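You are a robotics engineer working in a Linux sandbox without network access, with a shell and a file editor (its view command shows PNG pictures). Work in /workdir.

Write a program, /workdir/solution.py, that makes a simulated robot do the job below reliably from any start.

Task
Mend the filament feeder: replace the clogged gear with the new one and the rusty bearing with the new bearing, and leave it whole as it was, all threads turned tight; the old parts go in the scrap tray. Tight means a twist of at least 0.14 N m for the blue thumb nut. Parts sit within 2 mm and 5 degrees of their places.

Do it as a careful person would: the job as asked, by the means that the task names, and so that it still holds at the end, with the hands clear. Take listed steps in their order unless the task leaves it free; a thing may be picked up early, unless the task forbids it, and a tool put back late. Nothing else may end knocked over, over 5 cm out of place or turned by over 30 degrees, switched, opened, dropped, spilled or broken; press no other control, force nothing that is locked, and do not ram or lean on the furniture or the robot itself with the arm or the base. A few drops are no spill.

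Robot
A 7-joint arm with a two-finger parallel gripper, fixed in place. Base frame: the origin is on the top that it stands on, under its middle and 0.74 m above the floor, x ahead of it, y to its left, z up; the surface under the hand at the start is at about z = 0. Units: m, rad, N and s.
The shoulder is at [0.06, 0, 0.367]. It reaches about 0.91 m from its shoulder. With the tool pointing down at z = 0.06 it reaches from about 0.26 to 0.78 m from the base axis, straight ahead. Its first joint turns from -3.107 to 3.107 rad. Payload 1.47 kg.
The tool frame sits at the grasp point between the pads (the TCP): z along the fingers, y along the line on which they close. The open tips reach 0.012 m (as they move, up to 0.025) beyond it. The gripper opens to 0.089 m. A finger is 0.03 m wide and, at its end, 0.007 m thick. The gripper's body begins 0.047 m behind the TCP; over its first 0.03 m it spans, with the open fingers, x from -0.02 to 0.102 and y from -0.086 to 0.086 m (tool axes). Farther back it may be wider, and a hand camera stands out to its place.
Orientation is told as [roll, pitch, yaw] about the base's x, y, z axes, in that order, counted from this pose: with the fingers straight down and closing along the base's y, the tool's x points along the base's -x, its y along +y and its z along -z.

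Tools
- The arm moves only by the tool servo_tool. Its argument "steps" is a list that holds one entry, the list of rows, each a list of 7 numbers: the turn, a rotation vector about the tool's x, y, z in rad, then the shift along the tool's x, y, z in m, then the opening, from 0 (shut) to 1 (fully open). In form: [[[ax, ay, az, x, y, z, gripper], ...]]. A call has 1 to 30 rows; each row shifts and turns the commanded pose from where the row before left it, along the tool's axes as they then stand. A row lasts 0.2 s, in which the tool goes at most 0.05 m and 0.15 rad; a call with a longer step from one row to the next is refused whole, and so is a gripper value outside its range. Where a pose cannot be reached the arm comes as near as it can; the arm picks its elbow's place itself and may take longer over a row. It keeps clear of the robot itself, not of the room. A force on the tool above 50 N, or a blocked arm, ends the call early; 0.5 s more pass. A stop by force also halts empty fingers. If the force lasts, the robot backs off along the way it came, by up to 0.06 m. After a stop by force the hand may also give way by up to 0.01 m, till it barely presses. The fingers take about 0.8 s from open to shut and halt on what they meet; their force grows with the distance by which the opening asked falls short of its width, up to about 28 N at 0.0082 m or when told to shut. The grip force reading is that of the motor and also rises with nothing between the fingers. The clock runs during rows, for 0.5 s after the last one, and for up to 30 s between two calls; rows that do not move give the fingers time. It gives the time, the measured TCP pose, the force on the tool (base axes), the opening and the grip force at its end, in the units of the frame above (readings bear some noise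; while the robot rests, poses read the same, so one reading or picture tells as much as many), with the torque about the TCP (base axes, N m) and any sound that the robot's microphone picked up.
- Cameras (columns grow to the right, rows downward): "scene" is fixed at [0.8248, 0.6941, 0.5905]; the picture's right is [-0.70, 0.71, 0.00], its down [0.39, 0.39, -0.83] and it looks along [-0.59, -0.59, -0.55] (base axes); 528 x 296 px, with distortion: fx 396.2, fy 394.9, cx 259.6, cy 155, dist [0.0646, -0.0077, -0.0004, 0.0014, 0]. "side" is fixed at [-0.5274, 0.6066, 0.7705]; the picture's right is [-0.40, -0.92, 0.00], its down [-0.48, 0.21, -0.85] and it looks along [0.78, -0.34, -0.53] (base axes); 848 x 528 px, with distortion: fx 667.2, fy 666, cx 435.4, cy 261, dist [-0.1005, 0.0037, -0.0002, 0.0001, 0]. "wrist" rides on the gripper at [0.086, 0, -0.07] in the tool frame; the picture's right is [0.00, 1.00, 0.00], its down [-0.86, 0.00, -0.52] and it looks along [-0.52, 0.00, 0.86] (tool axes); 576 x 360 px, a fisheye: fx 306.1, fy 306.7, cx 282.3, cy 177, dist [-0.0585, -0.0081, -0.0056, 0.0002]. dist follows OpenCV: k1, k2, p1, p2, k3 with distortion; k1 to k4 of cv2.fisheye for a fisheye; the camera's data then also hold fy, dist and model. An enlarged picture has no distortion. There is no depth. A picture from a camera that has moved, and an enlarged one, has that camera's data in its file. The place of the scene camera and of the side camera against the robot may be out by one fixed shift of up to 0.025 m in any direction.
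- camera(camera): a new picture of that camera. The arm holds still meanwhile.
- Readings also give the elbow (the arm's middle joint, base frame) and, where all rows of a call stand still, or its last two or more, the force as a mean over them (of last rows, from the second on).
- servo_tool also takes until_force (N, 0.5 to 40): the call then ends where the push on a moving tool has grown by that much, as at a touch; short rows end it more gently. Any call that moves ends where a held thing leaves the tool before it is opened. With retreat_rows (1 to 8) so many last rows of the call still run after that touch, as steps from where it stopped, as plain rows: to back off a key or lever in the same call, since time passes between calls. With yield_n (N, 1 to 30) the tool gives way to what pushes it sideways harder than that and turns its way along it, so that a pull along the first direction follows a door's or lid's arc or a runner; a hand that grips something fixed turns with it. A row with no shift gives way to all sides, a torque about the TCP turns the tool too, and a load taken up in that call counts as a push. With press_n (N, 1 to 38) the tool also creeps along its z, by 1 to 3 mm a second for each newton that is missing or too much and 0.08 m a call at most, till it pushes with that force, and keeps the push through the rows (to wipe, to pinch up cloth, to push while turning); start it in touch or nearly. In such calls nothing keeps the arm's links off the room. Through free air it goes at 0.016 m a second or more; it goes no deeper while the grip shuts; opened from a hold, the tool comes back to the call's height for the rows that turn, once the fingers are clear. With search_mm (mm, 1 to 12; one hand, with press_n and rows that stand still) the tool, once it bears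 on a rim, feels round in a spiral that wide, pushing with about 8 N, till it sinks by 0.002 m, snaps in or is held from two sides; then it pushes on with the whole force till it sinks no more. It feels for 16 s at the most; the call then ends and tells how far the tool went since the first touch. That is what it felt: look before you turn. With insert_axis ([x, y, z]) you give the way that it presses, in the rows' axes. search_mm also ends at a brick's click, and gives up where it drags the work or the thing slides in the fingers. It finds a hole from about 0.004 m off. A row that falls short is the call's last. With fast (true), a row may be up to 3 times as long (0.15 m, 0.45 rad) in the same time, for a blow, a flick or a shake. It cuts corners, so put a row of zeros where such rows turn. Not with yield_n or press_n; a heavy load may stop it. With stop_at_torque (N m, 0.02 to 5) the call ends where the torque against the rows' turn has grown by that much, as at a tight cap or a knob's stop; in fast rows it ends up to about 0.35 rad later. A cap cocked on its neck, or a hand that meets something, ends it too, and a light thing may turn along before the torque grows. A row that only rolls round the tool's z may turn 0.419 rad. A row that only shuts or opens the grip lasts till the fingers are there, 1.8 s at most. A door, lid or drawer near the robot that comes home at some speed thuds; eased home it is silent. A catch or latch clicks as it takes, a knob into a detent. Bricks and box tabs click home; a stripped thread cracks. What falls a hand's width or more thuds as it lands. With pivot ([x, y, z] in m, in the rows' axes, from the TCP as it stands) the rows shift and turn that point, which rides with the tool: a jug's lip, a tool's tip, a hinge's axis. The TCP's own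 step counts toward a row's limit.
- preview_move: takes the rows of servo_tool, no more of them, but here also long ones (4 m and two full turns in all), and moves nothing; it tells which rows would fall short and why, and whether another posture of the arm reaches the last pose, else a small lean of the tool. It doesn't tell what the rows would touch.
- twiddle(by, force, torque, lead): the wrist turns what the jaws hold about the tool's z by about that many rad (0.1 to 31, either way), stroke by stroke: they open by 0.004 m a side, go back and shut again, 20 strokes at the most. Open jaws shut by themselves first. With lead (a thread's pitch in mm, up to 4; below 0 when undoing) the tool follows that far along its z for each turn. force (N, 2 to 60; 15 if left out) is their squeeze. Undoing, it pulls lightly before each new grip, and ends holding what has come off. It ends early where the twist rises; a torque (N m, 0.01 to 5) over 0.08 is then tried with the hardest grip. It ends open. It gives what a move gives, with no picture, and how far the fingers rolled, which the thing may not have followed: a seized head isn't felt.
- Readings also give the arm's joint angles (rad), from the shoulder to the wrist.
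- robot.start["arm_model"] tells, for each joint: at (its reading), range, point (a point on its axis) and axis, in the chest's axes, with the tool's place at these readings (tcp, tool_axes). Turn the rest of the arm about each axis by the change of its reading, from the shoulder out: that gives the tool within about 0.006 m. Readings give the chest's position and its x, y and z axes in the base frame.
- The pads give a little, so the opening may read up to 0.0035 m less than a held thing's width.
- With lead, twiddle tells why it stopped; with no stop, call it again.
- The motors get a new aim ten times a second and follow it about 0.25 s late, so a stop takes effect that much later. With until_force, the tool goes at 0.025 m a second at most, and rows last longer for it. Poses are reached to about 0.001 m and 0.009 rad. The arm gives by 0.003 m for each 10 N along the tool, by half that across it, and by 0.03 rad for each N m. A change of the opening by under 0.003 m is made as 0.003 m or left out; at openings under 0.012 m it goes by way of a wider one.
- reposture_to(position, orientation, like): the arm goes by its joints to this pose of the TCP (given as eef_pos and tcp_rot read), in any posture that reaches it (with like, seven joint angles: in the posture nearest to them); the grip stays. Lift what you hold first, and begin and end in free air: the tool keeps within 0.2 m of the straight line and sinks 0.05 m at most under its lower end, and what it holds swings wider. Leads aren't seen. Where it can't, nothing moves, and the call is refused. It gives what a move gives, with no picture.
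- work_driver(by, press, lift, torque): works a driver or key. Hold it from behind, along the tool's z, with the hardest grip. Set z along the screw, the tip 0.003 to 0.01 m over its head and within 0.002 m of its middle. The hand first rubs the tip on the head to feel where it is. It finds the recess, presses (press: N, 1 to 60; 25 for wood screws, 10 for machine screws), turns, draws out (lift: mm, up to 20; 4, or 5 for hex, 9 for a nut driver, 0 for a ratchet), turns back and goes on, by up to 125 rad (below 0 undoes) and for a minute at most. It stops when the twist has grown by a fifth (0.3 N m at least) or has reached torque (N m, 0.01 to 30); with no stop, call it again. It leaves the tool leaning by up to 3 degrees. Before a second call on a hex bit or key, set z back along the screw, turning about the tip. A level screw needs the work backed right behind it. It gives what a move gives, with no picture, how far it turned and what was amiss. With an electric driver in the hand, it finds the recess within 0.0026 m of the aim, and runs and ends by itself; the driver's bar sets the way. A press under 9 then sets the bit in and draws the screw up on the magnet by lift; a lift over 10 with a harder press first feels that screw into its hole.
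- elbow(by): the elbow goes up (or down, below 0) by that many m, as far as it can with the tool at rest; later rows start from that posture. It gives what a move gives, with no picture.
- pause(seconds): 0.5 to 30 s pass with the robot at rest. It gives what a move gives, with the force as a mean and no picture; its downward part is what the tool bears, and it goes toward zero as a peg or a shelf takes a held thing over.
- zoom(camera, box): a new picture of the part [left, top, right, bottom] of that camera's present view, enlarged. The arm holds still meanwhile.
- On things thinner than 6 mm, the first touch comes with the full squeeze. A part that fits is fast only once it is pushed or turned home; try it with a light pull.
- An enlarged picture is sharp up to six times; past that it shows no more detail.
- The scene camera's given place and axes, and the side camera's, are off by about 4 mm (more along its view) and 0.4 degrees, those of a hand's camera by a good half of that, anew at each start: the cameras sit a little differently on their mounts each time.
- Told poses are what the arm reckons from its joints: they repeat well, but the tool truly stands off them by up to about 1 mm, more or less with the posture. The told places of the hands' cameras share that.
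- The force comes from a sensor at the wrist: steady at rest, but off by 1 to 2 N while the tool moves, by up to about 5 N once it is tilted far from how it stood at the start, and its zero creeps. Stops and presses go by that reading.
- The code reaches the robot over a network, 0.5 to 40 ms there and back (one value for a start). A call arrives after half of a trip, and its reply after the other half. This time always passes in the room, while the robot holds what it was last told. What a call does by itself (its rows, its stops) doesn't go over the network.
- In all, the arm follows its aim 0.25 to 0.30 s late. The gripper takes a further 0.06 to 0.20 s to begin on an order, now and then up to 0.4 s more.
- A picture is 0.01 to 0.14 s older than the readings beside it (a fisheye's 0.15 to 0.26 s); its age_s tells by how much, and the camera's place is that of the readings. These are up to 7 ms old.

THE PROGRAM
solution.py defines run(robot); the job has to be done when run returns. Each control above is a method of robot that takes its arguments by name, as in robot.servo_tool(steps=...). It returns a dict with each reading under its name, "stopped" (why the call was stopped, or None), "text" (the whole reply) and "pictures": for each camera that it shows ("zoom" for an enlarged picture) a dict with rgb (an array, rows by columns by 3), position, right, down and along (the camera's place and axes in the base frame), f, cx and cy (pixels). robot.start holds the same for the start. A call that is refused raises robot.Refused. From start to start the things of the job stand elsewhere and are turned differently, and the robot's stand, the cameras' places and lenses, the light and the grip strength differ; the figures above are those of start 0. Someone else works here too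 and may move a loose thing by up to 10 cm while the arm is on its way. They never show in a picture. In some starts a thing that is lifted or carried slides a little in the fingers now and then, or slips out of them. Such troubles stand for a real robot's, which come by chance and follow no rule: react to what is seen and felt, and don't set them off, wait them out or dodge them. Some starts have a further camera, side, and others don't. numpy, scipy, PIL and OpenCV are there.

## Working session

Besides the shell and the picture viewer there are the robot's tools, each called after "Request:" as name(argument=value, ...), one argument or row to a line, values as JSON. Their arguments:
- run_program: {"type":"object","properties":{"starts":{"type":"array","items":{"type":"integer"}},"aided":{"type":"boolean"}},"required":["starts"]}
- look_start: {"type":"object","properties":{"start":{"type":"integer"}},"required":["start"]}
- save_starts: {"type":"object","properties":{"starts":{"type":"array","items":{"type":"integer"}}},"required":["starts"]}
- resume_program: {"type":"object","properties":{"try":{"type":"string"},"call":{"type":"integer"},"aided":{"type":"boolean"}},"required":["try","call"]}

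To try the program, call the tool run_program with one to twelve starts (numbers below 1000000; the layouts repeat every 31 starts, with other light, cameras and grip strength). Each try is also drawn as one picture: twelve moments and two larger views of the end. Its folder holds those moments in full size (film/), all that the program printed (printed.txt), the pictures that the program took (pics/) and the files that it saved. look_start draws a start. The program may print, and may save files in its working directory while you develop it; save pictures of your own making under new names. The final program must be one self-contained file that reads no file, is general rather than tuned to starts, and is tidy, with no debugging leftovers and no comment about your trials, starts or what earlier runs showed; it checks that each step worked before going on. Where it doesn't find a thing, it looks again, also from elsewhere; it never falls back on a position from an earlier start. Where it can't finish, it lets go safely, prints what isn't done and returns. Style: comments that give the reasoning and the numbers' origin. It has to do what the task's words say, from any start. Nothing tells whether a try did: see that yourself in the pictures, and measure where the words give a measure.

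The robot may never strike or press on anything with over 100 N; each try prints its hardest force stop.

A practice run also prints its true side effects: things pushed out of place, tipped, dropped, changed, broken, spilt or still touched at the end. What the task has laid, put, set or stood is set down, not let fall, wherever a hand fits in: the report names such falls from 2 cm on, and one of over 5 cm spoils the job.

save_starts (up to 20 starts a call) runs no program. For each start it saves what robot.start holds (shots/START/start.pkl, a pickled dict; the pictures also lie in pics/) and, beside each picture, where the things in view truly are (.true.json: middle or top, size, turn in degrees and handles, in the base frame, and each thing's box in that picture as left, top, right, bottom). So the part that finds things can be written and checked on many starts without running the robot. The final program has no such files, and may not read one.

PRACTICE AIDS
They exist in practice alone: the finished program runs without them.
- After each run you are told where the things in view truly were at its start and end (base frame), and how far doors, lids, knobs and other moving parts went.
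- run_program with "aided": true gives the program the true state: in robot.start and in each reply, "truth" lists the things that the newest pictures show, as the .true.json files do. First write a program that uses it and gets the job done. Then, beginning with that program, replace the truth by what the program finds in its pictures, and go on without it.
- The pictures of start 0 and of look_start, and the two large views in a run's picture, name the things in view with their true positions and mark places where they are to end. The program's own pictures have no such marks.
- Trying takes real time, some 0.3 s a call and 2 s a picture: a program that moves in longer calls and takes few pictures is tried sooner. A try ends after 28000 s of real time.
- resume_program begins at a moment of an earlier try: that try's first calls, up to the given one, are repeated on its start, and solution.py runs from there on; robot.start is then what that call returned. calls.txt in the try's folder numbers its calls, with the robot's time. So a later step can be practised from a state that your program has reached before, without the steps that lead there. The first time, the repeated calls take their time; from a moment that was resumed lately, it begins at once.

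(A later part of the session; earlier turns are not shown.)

```bash
cd /workdir && cat src/a_geom.py src/b_vision.py
```

```text
"""Mend the filament feeder: new gear and bearing in, the old ones into the scrap tray.

The feeder comes apart from the top (knob, thumb nuts, cover, bearing, gear) and goes together in
the reverse order. Things are found by their colour and measured by fitting their known shape to
their outlines in the hand camera's pictures. Each step is checked by sight or by touch and is
done again if it failed.

Units are m, rad, N and s. Sizes of the feeder and its parts are measures of the things
themselves; where they stand is always taken from the pictures.
"""
import contextlib
import itertools
from dataclasses import dataclass
from functools import partial

import cv2
import numpy as np
from scipy import ndimage
from scipy.optimize import least_squares
from scipy.spatial.transform import Rotation

MM = 0.001
UP = np.array([0.0, 0.0, 1.0])


class Retry(Exception):
    """A step went wrong in a way that a fresh attempt can mend."""


class GiveUp(Exception):
    """The job cannot be finished."""


# ---------------------------------------------------------------------------------------------
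# Geometry
# ---------------------------------------------------------------------------------------------

def turn(x=0.0, y=0.0, z=0.0):
    """The matrix of a rotation vector."""
    return Rotation.from_rotvec([x, y, z]).as_matrix()


def rotvec(matrix):
    return Rotation.from_matrix(matrix).as_rotvec()


def wrap(angle, period=2 * np.pi):
    return (angle + period / 2) % period - period / 2


def length(vector):
    return np.linalg.norm(vector, axis=-1)


class Pose:
    """A place p and axes R (as columns), in the base frame unless said otherwise."""

    def __init__(self, p, R=None):
        self.p = np.array(p, float)
        self.R = np.eye(3) if R is None else R

    def at(self, local):
        return self.p + np.asarray(local) @ self.R.T

    def local(self, points):
        return (points - self.p) @ self.R

    def moved(self, x=0.0, y=0.0, z=0.0):
        """Shifted along its own axes."""
        return Pose(self.at([x, y, z]), self.R)

    def turned(self, x=0.0, y=0.0, z=0.0):
        """Turned about its own axes."""
        return Pose(self.p, self.R @ turn(x, y, z))

    def at_height(self, z):
        return Pose([*self.p[:2], z], self.R)

    def __matmul__(self, inner):
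        return Pose(self.at(inner.p), self.R @ inner.R)

    def inverse(self):
        return Pose(-self.p @ self.R, self.R.T)

    @property
    def yaw(self):
        return np.arctan2(self.R[1, 0], self.R[0, 0])

    @property
    def tilt(self):
        """The angle between its z and the vertical line."""
        return np.arccos(min(1.0, abs(self.R[2, 2])))


BASE = Pose([0, 0, 0])


class Solid:
    """A body made of boxes, each given as (x from, x to, y from, y to, z from, z to) in mm."""

    def __init__(self, boxes):
        boxes = np.array(boxes, float) * MM
        self.low, self.high = boxes[:, 0::2], boxes[:, 1::2]

    def clearance(self, pose, points):
        """How near the nearest point comes; below zero where one is inside."""
        local = pose.local(points)[:, None]
        return np.maximum(self.low - local, local - self.high).max(2).min(initial=1.0)

    def hides(self, pose, eye, points):
        """For each point, whether the line of sight from the eye passes through a box."""
        start = pose.local(eye)
        ray = (pose.local(points) - start)[:, None] + 1e-12
        first, second = (self.low - start) / ray, (self.high - start) / ray
        enter, leave = np.minimum(first, second).max(2), np.maximum(first, second).min(2)
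        return ((enter < leave) & (leave > 0) & (enter < 1)).any(1)

    def tops(self, spacing):
        """Points all over the upper faces: what a hand that comes from above can meet."""
        points = []
        for low, high in zip(self.low, self.high):
            x, y = (np.linspace(low[i], high[i], 2 + int((high[i] - low[i]) / spacing))
                    for i in range(2))
            points += itertools.product(x, y, high[2:])
        return np.array(points)


def rim(size, corner, z):
    """Points round a level rectangle with rounded corners; a circle is one that is all corners."""
    half = np.array(size[:2]) / 2 - corner
    points = []
    for quarter, signs in enumerate([(1, 1), (-1, 1), (-1, -1), (1, -1)]):
        angles = (quarter + np.linspace(0, 1, 13)) * np.pi / 2
        points += list(half * signs + corner * np.c_[np.cos(angles), np.sin(angles)])
    filled = np.vstack([np.linspace(a, b, 1 + int(length(b - a) / (4 * MM)), endpoint=False)
                        for a, b in zip(points, np.roll(points, -1, 0))])
    return np.c_[filled, np.full(len(filled), z)]


# ---------------------------------------------------------------------------------------------
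# The things of the job
# ---------------------------------------------------------------------------------------------

@dataclass(frozen=True)
class Colour:
    """Ranges of hue (degrees) and saturation, which shadow and exposure hardly change."""
    hue: tuple
    saturation: tuple


# The limits lie about half way to the nearest other colour: red things have hue 3, the feeder's
# stand and rust 19, brass 41, the cover 46; the table (214) and the nuts (219) differ by their
# saturation, 0.3 against 0.67, as do rust and the stand, 0.55 against 0.8.
RED = Colour((-30, 12), (0.28, 1.0))
RUST = Colour((11, 32), (0.25, 0.68))
YELLOW = Colour((26, 90), (0.25, 1.0))
DEEP_BLUE = Colour((205, 245), (0.48, 1.0))
TABLE = Colour((195, 235), (0.13, 0.54))
BLACK = Colour((-180, 180), (0.0, 0.16))
BLUE = Colour((195, 240), (0.25, 1.0))      # a nut from afar, paled by blur
WARM = Colour((-60, 120), (0.0, 1.0))       # more red than blue


class Kind:
    """Shape (mm) and colour of a sort of thing; its frame is at its middle, z along its bore.

    Where only a ring on its faces has the colour, `ring` is that ring's outer diameter.
    """

    def __init__(self, name, colour, size, corner=None, ring=None, either_way_up=True):
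        self.name, self.colour, self.either_way_up = name, colour, either_way_up
        self.size = np.array(size) * MM
        self.length, self.width, self.height = self.size
        self.round = corner is None
        corner = self.width / 2 if self.round else corner * MM
        self.body = np.vstack([rim(self.size, corner, side * self.height / 2) for side in (1, -1)])
        self.ring = ring and rim([ring * MM] * 2, ring * MM / 2, self.height / 2)
        self.solid = Solid([np.outer(size, [-0.5, 0.5]).ravel()])
        self.span = ring * MM if ring else 2 * length(self.body).max()
        self.tolerance = 0.35 * MM + 0.01 * self.span       # the misfit of a true outline stays under it

    def coloured_points(self, pose, eye):
        """Points whose hull is the coloured patch seen from the eye."""
        if self.ring is None:
            return pose.at(self.body)
        return pose.at(self.ring * [1, 1, np.sign(pose.local(eye)[2])])


KNOB = Kind("hand knob", RED, (28, 28, 14), either_way_up=False)
NUT = Kind("thumb nut", DEEP_BLUE, (22, 22, 13))
NUT_BUSH = Kind("thumb nut", WARM, (22, 22, 13), ring=8.0)     # its brass bush, clear even in shade
COVER = Kind("cover", YELLOW, (110, 36, 9), corner=4)
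OLD_BEARING = Kind("rusty bearing", RUST, (22, 22, 11))
OLD_GEAR = Kind("clogged gear", BLACK, (14, 14, 15))
NEW_BEARING = Kind("new bearing", RED, (22, 22, 11), ring=17.4)
NEW_GEAR = Kind("new gear", YELLOW, (14, 14, 15))
TRAY = Kind("scrap tray", RED, (130, 100, 28), corner=10)

# The feeder's frame lies on the table under the shaft, with x along the cover.
STUD_X, PIN_X = 45 * MM, 20 * MM
POST_TOP, PIN_TOP, PLATE_TOP = 88 * MM, 65 * MM, 49 * MM
FOOT_HEIGHT = {KNOB: 78 * MM, NUT: 76 * MM, COVER: 67 * MM, OLD_BEARING: 51 * MM,
               NEW_BEARING: 51 * MM, OLD_GEAR: PLATE_TOP, NEW_GEAR: PLATE_TOP}
FEEDER = Solid([(-50, 50, -35, 35, 0, 5), (-72, 72, -12, 12, 0, 6),             # stand, tabs
                (-26, 26, -26, 26, 0, 20), (-21, 21, -21, 21, 0, 44),           # pocket, motor
                (-55, 55, -20, 20, 44, 49), (-3, 3, -3, 3, 49, 88),             # plate, shaft
                (-50, -40, -5, 5, 49, 88), (40, 50, -5, 5, 49, 88),             # studs
                (16, 24, -4, 4, 49, 65)])                                       # bearing pin
TRAY_FLOOR = 4 * MM
ROBOT_PLATE = Solid([(-145, 145, -125, 205, 70, 100)])      # the arm's mount, in the base frame


@dataclass(eq=False)
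class Thing:
    kind: Kind
    seat_x: float = 0.0     # where along the feeder it belongs
    fitted: bool = False    # whether it is thought to be on its post
    pose: Pose = None       # where it was last seen or put


# ---------------------------------------------------------------------------------------------
# Pictures
# ---------------------------------------------------------------------------------------------

class Camera:
    """A camera with x to the picture's right, y down and z along its view."""

    def __init__(self, picture):
        self.told = Pose(picture["position"],
                         np.c_[picture["right"], picture["down"], picture["along"]])
        self.pose = self.told
        self.focal = np.array([picture["f"], picture.get("fy", picture["f"])])
        self.centre = np.array([picture["cx"], picture["cy"]])
        self.size = np.array(picture["rgb"].shape[1::-1])
        # The fixed cameras only tell roughly where to go, so their slight distortion is ignored.
        self.fisheye = picture["dist"] if picture.get("model") == "fisheye" else None

    def correct(self, mount):
        """Allow for how the camera truly sits: a shift and a rotation vector in its own axes."""
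        self.pose = self.told.moved(*mount[:3]).turned(*mount[3:])

    def project(self, points):
        local = self.pose.local(np.atleast_2d(points))
        if self.fisheye is None:
            scale = 1 / np.maximum(local[:, 2], MM)
        else:
            radius = length(local[:, :2]) + 1e-9
            angle = np.minimum(np.arctan2(radius, local[:, 2]), 1.3)    # the model folds back later
            scale = angle * np.polyval([*self.fisheye[::-1], 1], angle ** 2) / radius
        return local[:, :2] * scale[:, None] * self.focal + self.centre

    def on_level(self, pixels, z):
        """Where the rays through pixels of a picture without distortion come to the height z."""
        flat = (np.atleast_2d(pixels) - self.centre) / self.focal
        rays = np.c_[flat, np.ones(len(flat))] @ self.pose.R.T
        return self.pose.p + rays * (z - self.pose.p[2]) / np.minimum(rays[:, 2:], -0.01)

    def inside(self, pixels):
        return ((pixels >= 0) & (pixels <= self.size - 1)).all(-1)

    def box_round(self, point, radius):
        """The square of the picture round a ball, no smaller than a sixfold zoom makes useful."""
        half = radius / length(point - self.pose.p) * self.focal[0]
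        half = int(np.clip(half, self.size[0] / 12, self.size[1] / 2))
        middle = np.clip(self.project(point)[0], half, self.size - half).astype(int)
        return np.r_[middle - half, middle + half].tolist()


class View(Camera):
    """A picture, with the solids (each with its pose) that may stand in the way of the view."""

    def __init__(self, picture, screens=()):
        super().__init__(picture)
        self.screens = screens
        smooth = cv2.GaussianBlur(picture["rgb"].astype(np.float32) / 255, (0, 0), 1.0)
        self.hue, self.saturation, self.value = cv2.split(cv2.cvtColor(smooth, cv2.COLOR_RGB2HSV))

    def mask(self, colour):
        (first, last), (least, most) = colour.hue, colour.saturation
        # Near black, grain alone makes up colours: ask for 3 % of full scale between channels.
        coloured = (self.saturation * self.value > 0.03) | (least == 0)
        return (((self.hue - first) % 360 <= last - first) & coloured
                & (self.saturation >= least) & (self.saturation <= most))

    def sample(self, image, points):
        """The image's values where the points are seen, zero outside it."""
        pixels = self.project(points)
        column, row = np.clip(pixels.round().astype(int), 0, self.size - 1).T
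        return image[row, column] * self.inside(pixels)

    def sees(self, points):
        seen = self.inside(self.project(points))
        for solid, pose in self.screens:
            seen &= ~solid.hides(pose, self.pose.p, points)
        return seen

    def outlines(self, kind, near, within):
        """The patches round a point with the colour and about the size of a kind, nearest first."""
        mask = cv2.morphologyEx(self.mask(kind.colour).astype(np.uint8), cv2.MORPH_CLOSE,
                                np.ones((3, 3), np.uint8))
        found = []
        for contour in cv2.findContours(mask, cv2.RETR_LIST, cv2.CHAIN_APPROX_SIMPLE)[0]:
            if cv2.contourArea(contour, oriented=True) > -20:       # a hole or a speck
                continue
            centre, radius = cv2.minEnclosingCircle(contour)
            place = self.on_level(centre, near[2])[0]
            span = 2 * radius * self.pose.local(place)[2] / self.focal[0]
            if 0.55 < span / kind.span < 1.9 and length(place - near) < within:
                found.append(Outline(self, contour[:, 0], place))
        return sorted(found, key=lambda outline: length(outline.place - near))


class Outline:
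    """A patch's convex hull, kept as how far it reaches in each of a fan of directions.

    Glare, bores and shadows inside a thing leave its hull as it is.
    """
    ANGLES = np.linspace(0, 2 * np.pi, 48, endpoint=False)
    FAN = np.array([np.cos(ANGLES), np.sin(ANGLES)])

    def __init__(self, view, pixels, place):
        self.view, self.place = view, place
        reaches = pixels @ self.FAN
        self.reach = reaches.max(0) + 0.25      # the edge lies beyond the last pixel's middle
        # Where the patch ends at the picture's border or at a screen, the thing may go on.
        beyond = pixels[reaches.argmax(0)] + 4 * np.sign(self.FAN.T)
        self.cut = ~view.sees(view.on_level(beyond, place[2]))

    def misfit(self, kind, pose):
        """By how much (mm) such a thing at that pose would stand out, in each direction."""
        view = self.view
        pixels = view.project(kind.coloured_points(pose, view.pose.p))
        gap = ((pixels @ self.FAN).max(0) - self.reach) * ~self.cut
        return gap * view.pose.local(self.place)[2] / view.focal[0] / MM


def fit(kind, outlines, start, freedom):
    """The pose near `start` that explains the outlines best, and the mean misfit that is left.

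    freedom: the likely size of the shift (mm) along and the turn (degrees) about each of the
    start's axes; zero holds one fixed. The loss grows only linearly, so that a piece of outline
    spoilt by a reflection or a neighbour pulls little.
    """
    scale = np.array(freedom) * np.repeat([MM, np.pi / 180], 3)
    free = np.flatnonzero(scale)

    def pose_of(values):
        change = np.zeros(6)
        change[free] = values * scale[free]
        return start.moved(*change[:3]).turned(*change[3:])

    def misfits(values):
        pose = pose_of(values)
        return np.concatenate([outline.misfit(kind, pose) for outline in outlines])

    result = least_squares(lambda values: np.r_[misfits(values), 0.2 * values], np.zeros(len(free)),
                           loss="soft_l1", f_scale=0.2, ftol=1e-3, max_nfev=40)
    telling = sum((~outline.cut).sum() for outline in outlines)
    return pose_of(result.x), np.abs(misfits(result.x)).sum() / max(telling, 1) * MM


def locate(kind, outlines):
    """The pose of a loose thing, standing, leaning or lying, and the mean misfit that is left."""
    def best(starts, freedom):
        return min((fit(kind, outlines, start, freedom) for start in starts), key=lambda r: r[1])

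    spin = 0 if kind.round else 90
    middle = np.mean([outline.place for outline in outlines], 0)
    headings = [Pose([*middle[:2], kind.height / 2], turn(z=i * np.pi / 4)) for i in range(4)]
    standing, misfit = best(headings[:1] if kind.round else headings, (50, 50, 0, 0, 0, spin))
    if misfit < 0.1 * MM or kind is TRAY:
        return standing, misfit
    tipped = [start.turned(y=tilt) for start in headings for tilt in (-0.5, 0.5, np.pi / 2)]
    free, free_misfit = best([standing] + tipped * kind.round, (30, 30, 30, 60, 60, spin))
    # More freedom always fits a little better; it counts only where it fits much better.
    off_table = free.tilt > 0.1 or abs(free.p[2] - standing.p[2]) > 2.5 * MM
    return (free, free_misfit) if off_table and free_misfit < 0.6 * misfit else (standing, misfit)


FEEDER_SCORE = 0.2      # the feeder scores about 0.5, its picture on the leaflet about 0.1


def find_feeder(view):
    """How well the best place in a picture matches the closed feeder (0 to 1), and its pose.

    The red knob has the yellow cover and then a blue nut on either side. The leaflet shows that
    pattern too, but only the real one has the table round it.
    """
    def patch(xs, ys, z):
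        return np.array(list(itertools.product(xs, ys, [z]))) * MM

    red, yellow, blue = view.mask(RED), view.mask(YELLOW), view.mask(BLUE)
    cues = [(red, patch([-10, 0, 10], [-10, 0, 10], 85)),
            (view.mask(TABLE), patch([-70, -35, 0, 35, 70], [-60, 60], 0))]
    for side in ([1, 1, 1], [-1, 1, 1]):
        cues += [(yellow, side * patch([19, 24, 29], [-13, 0, 13], 74)),
                 (blue, side * patch([39, 51], [-6, 0, 6], 83))]

    # Any red pixel may be the knob's middle; one for each 3 mm is enough.
    places = view.on_level(np.argwhere(red)[:, ::-1], 85 * MM) * [1, 1, 0]
    places = np.unique((places / (3 * MM)).round(), axis=0) * 3 * MM
    best = 0.0, None
    for yaw in np.arange(0, np.pi, 0.06) if len(places) else ():
        score = np.ones(len(places))
        for mask, points in cues:
            spots = places[:, None] + points @ turn(z=yaw).T
            score *= view.sample(mask, spots.reshape(-1, 3)).reshape(len(places), -1).mean(1)
        if score.max() > best[0]:
            best = score.max(), Pose(places[score.argmax()], turn(z=yaw))
    return best


def calibrate(views, feeder):
    """The feeder's pose and the error of the hand camera's mount, and the median misfit left.

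    The views show the closed feeder with the hand rolled to different angles. A fault of the
    mount turns with the hand while the feeder stays, which tells the two apart.
    """
    def nut(pose, x):
        return pose.moved(x=x, z=FOOT_HEIGHT[NUT] + NUT.height / 2)

    sightings = [(x, outline) for view in views for x in (-STUD_X, STUD_X)
                 for outline in view.outlines(NUT_BUSH, feeder.at([x, 0, POST_TOP]), 15 * MM)[:1]]
    if len(sightings) < 1.5 * len(views):
        raise Retry("the feeder's nuts are not in view")

    # Likely sizes of the errors: the mount's as the camera is specified, the feeder's generous.
    scale = np.array([2.5 * MM] * 3 + [0.004] * 3 + [20 * MM, 20 * MM, 0.3])

    def state(values):
        mount, (x, y, yaw) = np.split(values * scale, [6])
        return feeder.moved(x, y).turned(z=yaw), mount

    def misfits(values):
        pose, mount = state(values)
        for view in views:
            view.correct(mount)
        return np.concatenate([outline.misfit(NUT_BUSH, nut(pose, x)) for x, outline in sightings])

    result = least_squares(lambda values: np.r_[misfits(values), 0.5 * values], np.zeros(9),
                           loss="soft_l1", f_scale=0.2)
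    return *state(result.x), np.median(np.abs(misfits(result.x))) * MM
```

```bash
cd /workdir && cat src/c_arm.py src/d_plan.py
```

```text
# ---------------------------------------------------------------------------------------------
# The arm
# ---------------------------------------------------------------------------------------------

# Link sizes as the robot's arm model gives them; both long links have a kink at the elbow.
SHOULDER = np.array([0.06, 0.0, 0.367])
UPPER_ARM, UPPER_KINK = np.hypot(0.293, 0.0525), np.arctan2(0.0525, 0.293)
FOREARM, FORE_KINK = np.hypot(0.3425, 0.0775), np.arctan2(0.0775, 0.3425)
WRIST_BACK, WRIST_ASIDE = 0.247, 0.076

FINGERS_DOWN = np.diag([1.0, -1.0, -1.0])       # tool axes with the hand camera towards +x
ZERO_ORIENTATION = np.diag([-1.0, 1.0, -1.0])   # tool axes where roll, pitch and yaw read zero
FULL_OPENING = 89 * MM
PAD_HALF_WIDTH, PAD_THICKNESS = 15 * MM, 7 * MM
HAND_BOXES = [(-22, 22, -48, 48, -75, -41), (0, 102, -15, 15, -110, -60),            # body, camera
              (-50, 50, -50, 50, -170, -75), (-125, 125, -125, 125, -300, -170)]    # wrist, joints
TRAVEL_HEIGHT = 0.145       # the fingertips then pass 28 mm over the knob


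def tip_reach(opening):
    """How far the fingertips stand beyond the TCP; they move on an arc."""
    return np.interp(opening / MM, [0, 14, 22, 36, 45, 60, 89],
                     [24.2, 25.0, 25.1, 24.4, 23.5, 20.9, 12.1]) * MM


def finger_boxes(least, most):
    """The room that the fingers take up, in the tool frame, at openings from least to most."""
    tips, inner, outer = tip_reach(least) / MM, least / 2 / MM, most / 2 / MM
    boxes = []
    # Pad, finger and links: half width, thickness, and from where to where above the tips.
    for half, thick, low, high in [(15, 7, 0, 40), (9, 13, 7, 40), (10, 20, 40, 47),
                                   (10, 33, 47, 56), (10, 50, 56, 100)]:
        boxes += [(-half, half, inner, outer + thick, tips - high, tips - low),
                  (-half, half, -outer - thick, -inner, tips - high, tips - low)]
    return boxes


def bearing_of(point):
    """Azimuth and distance of a point round the shoulder's axis."""
    x, y, _ = np.transpose(point - SHOULDER)
    return np.arctan2(y, x), np.hypot(x, y)


def from_polar(azimuth, radius, z, pitch=0.0, bank=0.0, roll=0.0):
    """A tool pose as the arm sees it: pitch points the fingers outward, and at zero roll the
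    camera is on the outer side and the last joint in the middle of its range."""
    heading = turn(z=azimuth)
    lean = Rotation.from_euler("YXZ", [-pitch, -bank, -roll]).as_matrix()
    return Pose([*(SHOULDER + radius * heading[:, 0])[:2], z], heading @ lean @ FINGERS_DOWN)


def to_polar(pose):
    azimuth, radius = bearing_of(pose.p)
    lean = Rotation.from_matrix(turn(z=-azimuth) @ pose.R @ FINGERS_DOWN).as_euler("YXZ")
    return np.array([azimuth, radius, pose.p[2], *-lean])


def arm_triangle(pose):
    """With the elbow up: how far the wrist is from the shoulder, how far the elbow is ahead of
    the vertical (an angle), and the angle between the two long links."""
    inward = pose.R[:, :2] @ (pose.R[:, :2].T @ ((SHOULDER - pose.p) * [1, 1, 0]))
    wrist = pose.at([0, 0, -WRIST_BACK]) + WRIST_ASIDE * inward / length(inward) - SHOULDER
    span = length(wrist)
    at_shoulder, at_elbow = np.arccos(np.clip(
        [(UPPER_ARM ** 2 + span ** 2 - FOREARM ** 2) / (2 * UPPER_ARM * span),
         (UPPER_ARM ** 2 + FOREARM ** 2 - span ** 2) / (2 * UPPER_ARM * FOREARM)], -1, 1))
    return span, np.arctan2(length(wrist[:2]), wrist[2]) - at_shoulder, at_elbow


def strain(pose):
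    """A cost for how ill a pose suits the arm; infinite where it is out of reach."""
    span, ahead, _ = arm_triangle(pose)
    _, radius, _, pitch, bank, roll = to_polar(pose)
    behind = -UPPER_ARM * np.sin(ahead)     # a wall may stand close behind the shoulder
    if span > UPPER_ARM + FOREARM - 10 * MM or radius < 0.205 or behind > 0.125 or abs(roll) > 2.3:
        return np.inf
    return 0.03 * roll ** 2 + 0.3 * pitch ** 2 + 0.6 * bank ** 2 + 10 * max(0, behind - 0.04)


class Arm:
    """Moves the tool and keeps the commanded pose, from which the robot's rows count."""

    def __init__(self, robot):
        self.robot = robot
        self.reading = robot.start
        self.pose = self.measured
        self.opening = FULL_OPENING     # as asked for; zero while it holds something
        self.sounds = []
        self.held = None                # the thing in the fingers ...
        self.grip = None                # ... and its pose in the tool frame

    @property
    def measured(self):
        orientation = Rotation.from_euler("xyz", self.reading["tcp_rot"]).as_matrix()
        return Pose(self.reading["eef_pos"], orientation @ ZERO_ORIENTATION)

    def spans(self, width):
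        """Whether the fingers stand as they do on a thing that wide; the pads give by 3.5 mm."""
        return -3.5 * MM < self.reading["opening"] - width < 1.5 * MM

    def follow(self, path, **options):
        """Go through the poses, one to a row. Tells whether a touch or twist ended it early."""
        for first in range(0, len(path), 30):
            poses = [self.pose] + path[first:first + 30]
            rows = [np.r_[rotvec(a.R.T @ b.R), a.local(b.p), self.opening / FULL_OPENING].round(8)
                    for a, b in zip(poses, poses[1:])]
            self.reading = self.robot.servo_tool(steps=[np.array(rows).tolist()], **options)
            self.sounds.append(self.reading.get("heard"))
            self.pose = poses[-1]
            stopped = self.reading["stopped"]
            if stopped and "as was asked" in stopped:       # it halts on the rows' line
                way = (poses[-1].p - poses[0].p) / length(poses[-1].p - poses[0].p)
                self.pose = Pose(poses[0].p + way * (way @ (self.measured.p - poses[0].p)),
                                 self.pose.R)
            elif stopped or "press_n" in options:
                self.pose = self.measured
            if self.held and not self.spans(self.held.kind.width):
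                lost, self.held = self.held, None
                lost.pose = (self.pose @ self.grip).at_height(lost.kind.height / 2)
                raise Retry(f"the {lost.kind.name} left the fingers")
            if stopped and ("limit" in stopped or "blocked" in stopped):
                raise Retry(stopped)
            if stopped:
                return True
        return False

    def move(self, goal, step=0.02, **options):
        """Go straight to the goal by steps of at most that length, each of 0.2 s."""
        start = self.pose
        shift, twist = goal.p - start.p, rotvec(start.R.T @ goal.R)
        count = int(max(length(shift) / step, length(twist) / 0.14)) + 1
        return self.follow([Pose(start.p + shift * share, start.R @ turn(*twist * share))
                            for share in np.arange(1, count + 1) / count], **options)

    def feel(self, distance, force, step=1 * MM):
        """Go along the fingers till they meet that force. Tells whether they did.

        A stop acts a row late, and the arm is stiff by 3 N for each mm: hence the short rows.
        """
        return self.move(self.pose.moved(z=distance), step, until_force=force)

    def lower(self, goal, step=4 * MM):
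        """Go to a pose that should be free, ready to stop, and take up the joints' play there."""
        if self.move(goal, step, until_force=5):
            raise Retry("something is in the way of the hand")
        self.rest()
        for _ in range(2):
            error = goal.p - self.measured.p
            if length(error) > 6 * MM:
                raise Retry("the arm falls short")
            if length(error) > 0.4 * MM:
                self.follow([Pose(self.pose.p + error, goal.R)] * 2)

    def rest(self):
        """Stand for 0.7 s: the arm catches up, and the next picture is not an older one."""
        self.follow([self.pose])

    def rise(self):
        """Draw back along the fingers, then go straight up to the height of travel."""
        if self.pose.p[2] > TRAVEL_HEIGHT - 2 * MM:
            return
        if self.pose.tilt > 0.05:
            self.move(self.pose.moved(z=-30 * MM), 6 * MM)
        self.move(self.pose.at_height(TRAVEL_HEIGHT), 10 * MM if self.held else 20 * MM)
        # Where the robot has shifted its aim by itself in a contact, that shows in free air.
        if length(self.measured.p - self.pose.p) > 2 * MM:
            self.rest()
            self.pose = Pose(self.measured.p, self.pose.R)

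    def travel(self, goal):
        """Go over everything to a pose at the height of travel or above, in an arc round the
        shoulder, so that the arm neither folds up nor rolls the wrist towards its limit."""
        self.rise()
        start, end = to_polar(self.pose), to_polar(goal.at_height(max(goal.p[2], TRAVEL_HEIGHT)))

        def path(count):
            return [from_polar(*point) for point in np.linspace(start, end, count + 1)]

        probe = path(10)
        tenth = max(max(length(b.p - a.p) / 0.03, length(rotvec(a.R.T @ b.R)) / 0.14)
                    for a, b in zip(probe, probe[1:]))
        poses = path(int(10 * tenth) + 1)
        self.follow(poses[1:] + poses[-1:] * 2)

    def unfold(self, azimuth, radius, z):
        """Take up the elbow-up posture, fingers down and camera outward, from any other."""
        goal = from_polar(azimuth, radius, z)
        self.move(self.pose.at_height(max(self.pose.p[2], z - 0.03)))
        _, ahead, at_elbow = arm_triangle(goal)
        shoulder, elbow = ahead - UPPER_KINK, np.pi - at_elbow + UPPER_KINK + FORE_KINK
        joints = np.array([azimuth, shoulder, 0, elbow, 0, np.pi - shoulder - elbow, 0])
        self.reading = self.robot.reposture_to(
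            position=goal.p.tolist(), orientation=[0, 0, float(wrap(azimuth + np.pi))],
            like=joints.tolist())
        self.pose = self.measured if self.reading["stopped"] else goal
        self.rest()

    def roll(self, angle, advance=0.0, step=0.41, **options):
        """Turn about the fingers' line and advance along it, as on a thread."""
        count = int(abs(angle) / step) + 1
        return self.follow([self.pose.moved(z=advance * share).turned(z=angle * share)
                            for share in np.arange(1, count + 1) / count], **options)

    def wiggle(self, advance, **options):
        """Twist the held thing to and fro while it advances: the friction of a tight fit then
        acts mostly round the post, and little of it is left for the pads to pull or push against.

        At more than 0.2 rad a pad that holds the bearing would meet the gear.
        """
        bore = self.pose.moved(x=self.grip.p[0])
        angles = [0.2, 0.2, -0.2, -0.2] * 7 + [0, 0]
        self.follow([bore.turned(z=angle).moved(x=-self.grip.p[0], z=advance * (row + 1) / 30)
                     for row, angle in enumerate(angles)], **options)

    def open(self, opening):
        self.held = None
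        opening = min(opening, FULL_OPENING)
        if opening != self.opening:
            self.opening = opening
            self.rest()

    def shut_on(self, width):
        """Shut with the whole force. Tells whether a thing of that width is in the fingers."""
        self.opening = 0.0
        self.rest()
        if not self.spans(width):       # the gripper is late now and then
            self.follow([self.pose] * 3)
        return self.spans(width)

    def hold(self, thing, x, z, lean=0.0):
        """Note a grip. The pads centre the thing and leave it free to lean only about their axis."""
        self.held, self.grip = thing, Pose([x, 0, z], turn(y=-lean) @ FINGERS_DOWN)

    @property
    def lean(self):
        """How far the held thing's top leans from the fingers' line towards the camera."""
        return np.arctan2(self.grip.R[0, 2], -self.grip.R[2, 2])

    def twist(self):
        """The torque about the vertical, as a mean of three: a reading is noisy by 0.02 N m."""
        return np.mean([self.robot.pause(seconds=0.5)["moment"][2] for _ in range(3)])


# ---------------------------------------------------------------------------------------------
# Where there is room, and how to grip
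# ---------------------------------------------------------------------------------------------

class Scene:
    """What is known of the bench: the feeder, the things of the job, and where the table is bare."""
    CELL, CELLS = 5 * MM, 200

    def __init__(self, feeder, things):
        self.feeder, self.things = feeder, things
        self.corner = feeder.p[:2] - self.CELL * self.CELLS / 2
        indices = np.indices((self.CELLS, self.CELLS)).reshape(2, -1).T
        self.cells = np.c_[self.corner + indices * self.CELL, np.zeros(len(indices))]
        self.bare = np.zeros(len(indices), bool)
        for thing in things:
            if thing.fitted:
                thing.pose = self.seat(thing)

    def seat(self, part):
        return self.feeder.moved(x=part.seat_x, z=FOOT_HEIGHT[part.kind] + part.kind.height / 2)

    def indices(self, points):
        steps = ((points[..., :2] - self.corner) / self.CELL).round()
        return np.clip(steps, 0, self.CELLS - 1).astype(np.int32)

    def cell(self, point):
        return self.indices(point) @ [self.CELLS, 1]

    def depth(self, region):
        """How far each cell lies inside a region."""
        return ndimage.distance_transform_edt(region.reshape(self.CELLS, -1)).ravel() * self.CELL

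    def update(self, views):
        """A cell is bare if one of the views shows table there; one that none shows stays as it
        was. Looks flatter than 35 degrees hide too much behind each thing to count."""
        seen, bare = np.zeros((2, len(self.cells)), bool)
        for view in views:
            steep = length((self.cells - view.pose.p)[:, :2]) < 1.4 * view.pose.p[2]
            shown = np.flatnonzero(steep)[view.sees(self.cells[steep])]
            table = ndimage.binary_erosion(view.mask(TABLE), border_value=1)
            seen[shown] = True
            bare[shown] |= view.sample(table, self.cells[shown])
        self.bare = np.where(seen, bare, self.bare)

    def may_lie_at(self, point):
        """Whether a point is on this bench, within reach, and not up on the leaflet."""
        return (length(point - self.feeder.p) < 0.47 and 0.14 < bearing_of(point)[1] < 0.85
                and -0.03 < point[2] < 0.12 and self.depth(~self.bare)[self.cell(point)] < 0.09)

    def obstacles(self, near, but):
        """Points on what stands round a place: on known things, and on whatever else is not table.

        The height of the latter is not known. It is taken to rise from its edge like the leaflet.
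        """
        bodies = [self.feeder.at(FEEDER.tops(3 * MM)), ROBOT_PLATE.tops(8 * MM)]
        for thing in self.things:
            if thing is but or thing.pose is None or self.bare[self.cell(thing.pose.p)]:
                continue
            if thing.kind is not but.kind or length(thing.pose.p - near) > 10 * MM:
                bodies.append(thing.pose.at(thing.kind.body))
        known = np.zeros((self.CELLS, self.CELLS), np.uint8)
        for body in bodies:
            cv2.fillConvexPoly(known, cv2.convexHull(self.indices(body)[:, ::-1].copy()), 1)
        if but.pose is not None:
            outline = self.indices(but.pose.at(but.kind.body))[:, ::-1].copy()
            cv2.fillConvexPoly(known, cv2.convexHull(outline), 1)
        unknown = ~self.bare & ~ndimage.binary_dilation(known, iterations=2).ravel()
        other = (self.cells + np.outer(15 * MM + 1.5 * self.depth(unknown), UP))[unknown]
        return [points[length((points - near)[:, :2]) < 0.3] for points in (np.vstack(bodies), other)]

    def choose(self, options, thing, near):
        """The best of (cost, tool pose, opening) for a hand round the thing, with the room that
        the hand has there and the arm's strain added to the cost."""
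        known, other = self.obstacles(near, thing)
        best_cost, best = np.inf, None
        for cost, pose, opening in sorted(options, key=lambda option: option[0]):
            if cost >= best_cost:
                break
            cost += max(strain(pose), strain(pose.moved(z=-RUN_UP).at_height(TRAVEL_HEIGHT)))
            if cost >= best_cost:
                continue
            hand = Solid(HAND_BOXES + finger_boxes(thing.kind.width, opening))
            lowest = pose.at(fingertips(thing.kind.width, opening))[:, 2].min()
            room = hand.clearance(pose, known[known[:, 2] > lowest - 0.5 * MM])
            if room < 0.5 * MM:
                continue
            cost += 0.1 * max(0, 6 - room / MM)
            cost += 0.03 * np.clip(8 - hand.clearance(pose, other) / MM, 0, 25)
            if cost < best_cost:
                best_cost, best = cost, (pose, opening)
        if best is None:
            raise Retry(f"the hand has no room for the {thing.kind.name}")
        return best


RUN_UP = 35 * MM            # the last stretch to a grip or a set-down runs along the fingers
TIP_GAP = 1.5 * MM          # between the fingertips and what a gripped thing stands on
PITCH_RANGE = (-0.6, 0.95)  # camera side down, then up: beyond it camera or wrist meet the table


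def fingertips(width, opening):
    """The outer corners of the fingertips, as far out and down as they come while they shut."""
    return np.array(list(itertools.product([-1, 1], [-1, 1], [1]))) * [
        PAD_HALF_WIDTH, opening / 2 + PAD_THICKNESS, tip_reach(width)]


def pad_contact(kind, x, z, lean):
    """How much of a thing's height the pads cover, with its middle at x and z in the tool frame."""
    along = np.linspace(-0.5, 0.5, 30) * kind.height
    covered = ((abs(x + along * np.sin(lean)) < PAD_HALF_WIDTH)
               & (z - along * np.cos(lean) < tip_reach(kind.width)))
    return covered.mean() * kind.height


def fit_to_mount(kind, x, z, lean):
    """Whether a part can go on its post as it is held: straight, in the pads' middle, and with
    its foot no higher than the fingertips."""
    return (abs(lean) < 0.09 and abs(x) < 3.5 * MM and pad_contact(kind, x, z, lean) > 4 * MM
            and z + kind.height / 2 > tip_reach(kind.width) - 1.5 * MM)


def way_down(kind, lean):
    """The hand's pitch that sets a leaning thing down, and a cost for what is left to do.

    A thing let go within 25 degrees of upright settles flat. One that is too far over is set on
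    its rim, and the next grip stands it up.
    """
    lean = wrap(lean, np.pi if kind.either_way_up else 2 * np.pi)
    pitch = np.clip(lean, *PITCH_RANGE)
    if abs(lean - pitch) < 0.45:
        return pitch, 2 * abs(lean - pitch) + 0.3 * pitch ** 2
    lean -= np.sign(lean) * np.pi / 2
    pitch = np.clip(lean, *PITCH_RANGE)
    return pitch, 2.5 + 4 * abs(lean - pitch)


def grips(kind, pose):
    """All ways to take a thing across its width, as (cost, tool pose, opening).

    A grip straight along the bore costs nothing. Any other costs 1 or more, as the thing must
    then be put down and taken anew; it serves for things that are far, hemmed in or fallen over.
    """
    if kind.round and pose.tilt > 0.01:     # start with a level line of closing
        pose = pose.turned(z=np.arctan2(pose.R[2, 1], pose.R[2, 0]))
    floor = max(0.0, pose.at(kind.body)[:, 2].min())
    spins = np.radians(range(0, 360, 10 if kind.round else 180))
    for spin, lean in itertools.product(spins, np.radians(range(-180, 180, 5))):
        axes = pose.R @ turn(z=spin) @ FINGERS_DOWN @ turn(y=lean)
        if (axes[2, 2] > -0.5 or abs(axes[2, 1]) > 0.5
                or not PITCH_RANGE[0] - 0.02 < np.arcsin(axes[2, 0]) < PITCH_RANGE[1] + 0.02):
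            continue
        to_do = way_down(kind, lean)[1]
        # The larger gap keeps the fingertips over the feeder's stand, 5 mm high.
        for x, margin, gap in itertools.product((0, -7 * MM, 7 * MM), (7 * MM, 2.5 * MM),
                                                (TIP_GAP, 5.8 * MM)):
            opening = kind.width + 2 * margin
            drop = (fingertips(kind.width, opening) @ axes[2]).min()
            z = (pose.p[2] - x * axes[2, 0] + drop - floor - gap) / axes[2, 2]
            if lean == 0:
                z = max(z, tip_reach(kind.width) + TIP_GAP - kind.height / 2)
            contact = pad_contact(kind, x, z, lean)
            if contact < 2.9 * MM:
                continue
            cost = 0.08 * max(0, 7 - contact / MM) + 0.3 * (margin < 5 * MM)
            if lean != 0 or not fit_to_mount(kind, x, z, lean):
                cost += 1 + to_do
            yield cost, Pose(pose.p - axes @ [x, 0, z], axes), opening


def set_downs(kind, grip, pitch, spots, floor):
    """All ways to bring the held thing down on one of the (cost, place) spots."""
    opening = kind.width + 10 * MM
    low_points = np.vstack([grip.at(kind.body), fingertips(kind.width, opening)])
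    for heading in np.radians(range(0, 360, 15)):
        axes = turn(z=heading) @ FINGERS_DOWN @ turn(y=pitch)
        z = floor - (low_points @ axes[2]).min()
        for cost, spot in spots:
            yield cost, Pose(spot - axes @ grip.p, axes).at_height(z), opening
```

```bash
cd /workdir && cat src/e_eyes.py
```

```text
# ---------------------------------------------------------------------------------------------
# Looking
# ---------------------------------------------------------------------------------------------

class Eyes:
    """Carries the hand camera about to find and measure things."""

    def __init__(self, robot, arm):
        self.robot, self.arm = robot, arm
        self.scene = None
        self.mount = np.zeros(6)
        self.lens = Camera(robot.start["pictures"]["wrist"])
        self.lens_on_tool = arm.measured.inverse() @ self.lens.told

    def screens(self, but=None):
        """The solids on the bench that may hide something."""
        if self.scene is None:
            return []
        return [(FEEDER, self.scene.feeder), (ROBOT_PLATE, BASE)] + [
            (thing.kind.solid, self.scene.seat(thing)) for thing in self.scene.things
            if thing.fitted and thing not in (but, self.arm.held)]

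    def view(self, box=None, subject=None):
        """The hand camera's whole picture, or a part of it enlarged."""
        if box is None:
            picture = self.robot.camera(camera="wrist")["pictures"]["wrist"]
        else:
            picture = self.robot.zoom(camera="wrist", box=box)["pictures"]["zoom"]
        arm, gap = self.arm, self.arm.reading["opening"]
        fingers = Solid(np.array(finger_boxes(gap, gap)) + [-2, 2] * 3)     # 2 mm to spare all round
        screens = self.screens(subject) + [(fingers, arm.measured)]
        if arm.held not in (None, subject):
            screens.append((arm.held.kind.solid, arm.measured @ arm.grip))
        view = View(picture, screens)
        view.correct(self.mount)
        return view

    def zoom(self, point, radius, subject=None):
        self.lens.pose = self.arm.measured @ self.lens_on_tool
        return self.view(self.lens.box_round(point, radius), subject)

    def go(self, pose):
        """Go to a pose to look from, with empty fingers out of the view."""
        self.arm.rise()
        if not self.arm.held:
            self.arm.open(FULL_OPENING)
        self.arm.travel(pose)

    def feeder_from_afar(self):
        """The feeder's rough pose from the fixed cameras. The hand moves aside if it hides it."""
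        start = to_polar(self.arm.pose)
        for aside in ([0, 0, 0], [0, 0.12, 0.05], [0.2, 0, 0.1], [-0.2, 0, 0.1]):
            if any(aside):
                self.arm.move(Pose(from_polar(*start[:3] + aside).p, self.arm.pose.R))
            for name in sorted(set(self.robot.start["pictures"]) - {"wrist"}):
                whole = View(self.robot.camera(camera=name)["pictures"][name])
                _, pose = find_feeder(whole)
                if pose is None:
                    continue
                box = whole.box_round(pose.at([0, 0, PLATE_TOP]), 0.12)
                score, pose = find_feeder(View(self.robot.zoom(camera=name, box=box)["pictures"]["zoom"]))
                if score > FEEDER_SCORE:
                    return pose
        raise Retry("the feeder is not to be seen")

    def measure_feeder(self):
        """The feeder's exact pose; the same pictures tell how the hand camera sits."""
        rough = self.feeder_from_afar()
        azimuth, radius = bearing_of(rough.p)
        # Between these distances the elbow stays over the shoulder, clear of a wall behind it.
        self.arm.unfold(azimuth, np.clip(radius + 0.03, 0.42, 0.55), 0.38)
        score, rough = find_feeder(self.zoom(rough.at([0, 0, PLATE_TOP]), 0.12))
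        if score < FEEDER_SCORE:
            raise Retry("the feeder is not under the hand")
        azimuth, radius = bearing_of(rough.p)
        views = []
        for z, roll, sideways in [(0.21, -1.1, 0), (0.145, -2.2, 0.025), (0.145, -1.1, -0.025),
                                  (0.145, 0, 0.035), (0.145, 0, -0.035), (0.145, 1.1, 0.025),
                                  (0.145, 2.2, -0.025)]:
            self.go(from_polar(azimuth, max(radius, z + 0.12), z, roll=roll).moved(y=sideways))
            views.append(self.zoom(rough.at([0, 0, POST_TOP]), 0.06))
        feeder, self.mount, misfit = calibrate(views, rough)
        if misfit > 0.4 * MM:
            raise Retry("the pictures of the feeder do not agree")
        return feeder

    def viewpoints(self, point, subject):
        """Poses that put the camera on four sides of a point, those with a free view first."""
        azimuth, radius = bearing_of(point)
        pitch = 0.35 if radius > 0.66 else 0.0      # far out, the fingers cannot point straight down
        z = TRAVEL_HEIGHT + max(0.0, point[2] - 0.05)
        poses = [from_polar(azimuth, np.clip(radius, 0.27, 0.72), z, pitch, roll=roll)
                 for roll in (-0.6, 0.6, 1.9, -1.9)]
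        round_it = point + rim([24 * MM] * 2, 12 * MM, 0)

        def hidden(pose):
            eye = pose.at(self.lens_on_tool.p)
            return max(solid.hides(place, eye, round_it).mean().round(1)
                       for solid, place in self.screens(subject))

        return sorted(poses, key=hidden)

    def overviews(self):
        """Goes to poses high over the bench, one after the other, and maps the table from each."""
        azimuth, _ = bearing_of(self.scene.feeder.p)
        for radius, pitch, roll in [(0.62, 0.25, 0), (0.40, 0, 0), (0.5, 0, -1.5), (0.5, 0, 1.5)]:
            self.go(from_polar(azimuth, radius, 0.35, pitch, roll=roll))
            self.scene.update([self.view()])
            yield

    def tiles(self):
        """The present view in six overlapping parts, each enlarged three times."""
        width, height = self.lens.size
        side = int(width / 3)
        return [self.view([left, top, left + side, top + side])
                for top in (0, int(0.38 * height))
                for left in (int(share * width) for share in (0.06, 0.333, 0.606))]

    def sightings(self, thing, views):
        """Places where the views show something like the thing, the likeliest first."""
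        kind, found = thing.kind, []
        twins = [other.pose.p for other in self.scene.things
                 if other.kind is kind and other is not thing and other.fitted]
        for view in views:
            for outline in view.outlines(kind, self.scene.feeder.at([0, 0, kind.height / 2]), 0.5):
                if not self.scene.may_lie_at(outline.place) or outline.cut.mean() > 0.7:
                    continue
                pose, misfit = locate(kind, [outline])
                if (misfit < 2 * kind.tolerance and self.scene.may_lie_at(pose.p)
                        and all(length(pose.p - twin) > 25 * MM for twin in twins)):
                    found.append((misfit, pose.p))
        return [place for _, place in sorted(found, key=lambda sighting: sighting[0])[:3]]

    def places_to_try(self, thing):
        """Where the thing was; then what shows round there, all over the bench, and at last from
        close by round the feeder and the tray, which hide the most."""
        def round_about(point):
            for pose in self.viewpoints(point, thing):
                self.go(pose)
                yield from self.sightings(thing, [self.zoom(point, 0.14, thing)])

        if thing.pose is not None:
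            yield thing.pose.p
            yield from round_about(thing.pose.p)
        for _ in self.overviews():
            yield from self.sightings(thing, self.tiles())
        yield from round_about(self.scene.feeder.at([0, 0, POST_TOP]))
        for other in self.scene.things:
            if other.kind is TRAY and other is not thing and other.pose is not None:
                yield from round_about(other.pose.p)

    def measure(self, thing, place):
        """The thing's pose from two views of a place, or None if it is not there."""
        kind, outlines, wholes, pose = thing.kind, [], [], None
        for viewpoint in self.viewpoints(place, thing):
            self.go(viewpoint)
            wholes.append(self.view())
            view = self.zoom(place, kind.length / 2 + 35 * MM, thing)
            for newest in view.outlines(kind, place, 35 * MM)[:1]:
                fits = [locate(kind, [earlier, newest]) for earlier in outlines]
                pose = next((found for found, misfit in sorted(fits, key=lambda result: result[1])
                             if misfit < kind.tolerance and self.scene.may_lie_at(found.p)), None)
                outlines.append(newest)
            if pose is not None or (len(wholes) == 2 and not outlines):
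                break
        self.scene.update(wholes)
        if pose is not None and pose.R[2, 2] < 0:
            pose = pose.turned(x=np.pi)
        return pose

    def find(self, thing):
        for place in self.places_to_try(thing):
            pose = self.measure(thing, place)
            if pose is not None:
                thing.pose = pose
                return
        raise GiveUp(f"the {thing.kind.name} is nowhere to be seen")

    def still_there(self, thing):
        """A last look before the fingers go down round a thing; a hidden one is taken on trust."""
        view = self.zoom(thing.pose.p, thing.kind.length / 2 + 15 * MM, thing)
        if view.sees(thing.pose.at(thing.kind.body)).mean() < 0.6:
            return True
        return any(np.median(np.abs(outline.misfit(thing.kind, thing.pose))) < 1.5 * MM
                   for outline in view.outlines(thing.kind, thing.pose.p, 30 * MM))

    def check_grip(self):
        """See how the held thing sits in the fingers now. Tells whether it has slid.

        Where it does not stand out (the old parts are too dark), touch has to tell later.
        """
        arm, before = self.arm, self.arm.grip
        kind = NUT_BUSH if arm.held.kind is NUT else arm.held.kind
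        if kind in (OLD_BEARING, OLD_GEAR):
            return False
        expected = arm.measured @ before
        view = self.zoom(expected.p, kind.length / 2 + 12 * MM, arm.held)
        middle = kind.coloured_points(expected, view.pose.p).mean(0)
        for outline in view.outlines(kind, middle, kind.length / 4 + 15 * MM):
            # Things slide mostly the way their weight pulls.
            pose, misfit = fit(kind, [outline], expected, (1, 0, 5, 0, 3, 0))
            if misfit < kind.tolerance:
                arm.grip = arm.measured.inverse() @ pose
                break
        return length(arm.grip.p - before.p) > 3 * MM or length(rotvec(before.R.T @ arm.grip.R)) > 0.15

    def share(self, colour, points):
        """The share of the points that show a colour, of those that are in view."""
        middle = points.mean(0)
        view = self.zoom(middle, length(points - middle).max() + 10 * MM)
        shown = view.sample(view.mask(colour), points)[view.sees(points)]
        return shown.mean() if len(shown) else 0.0
```

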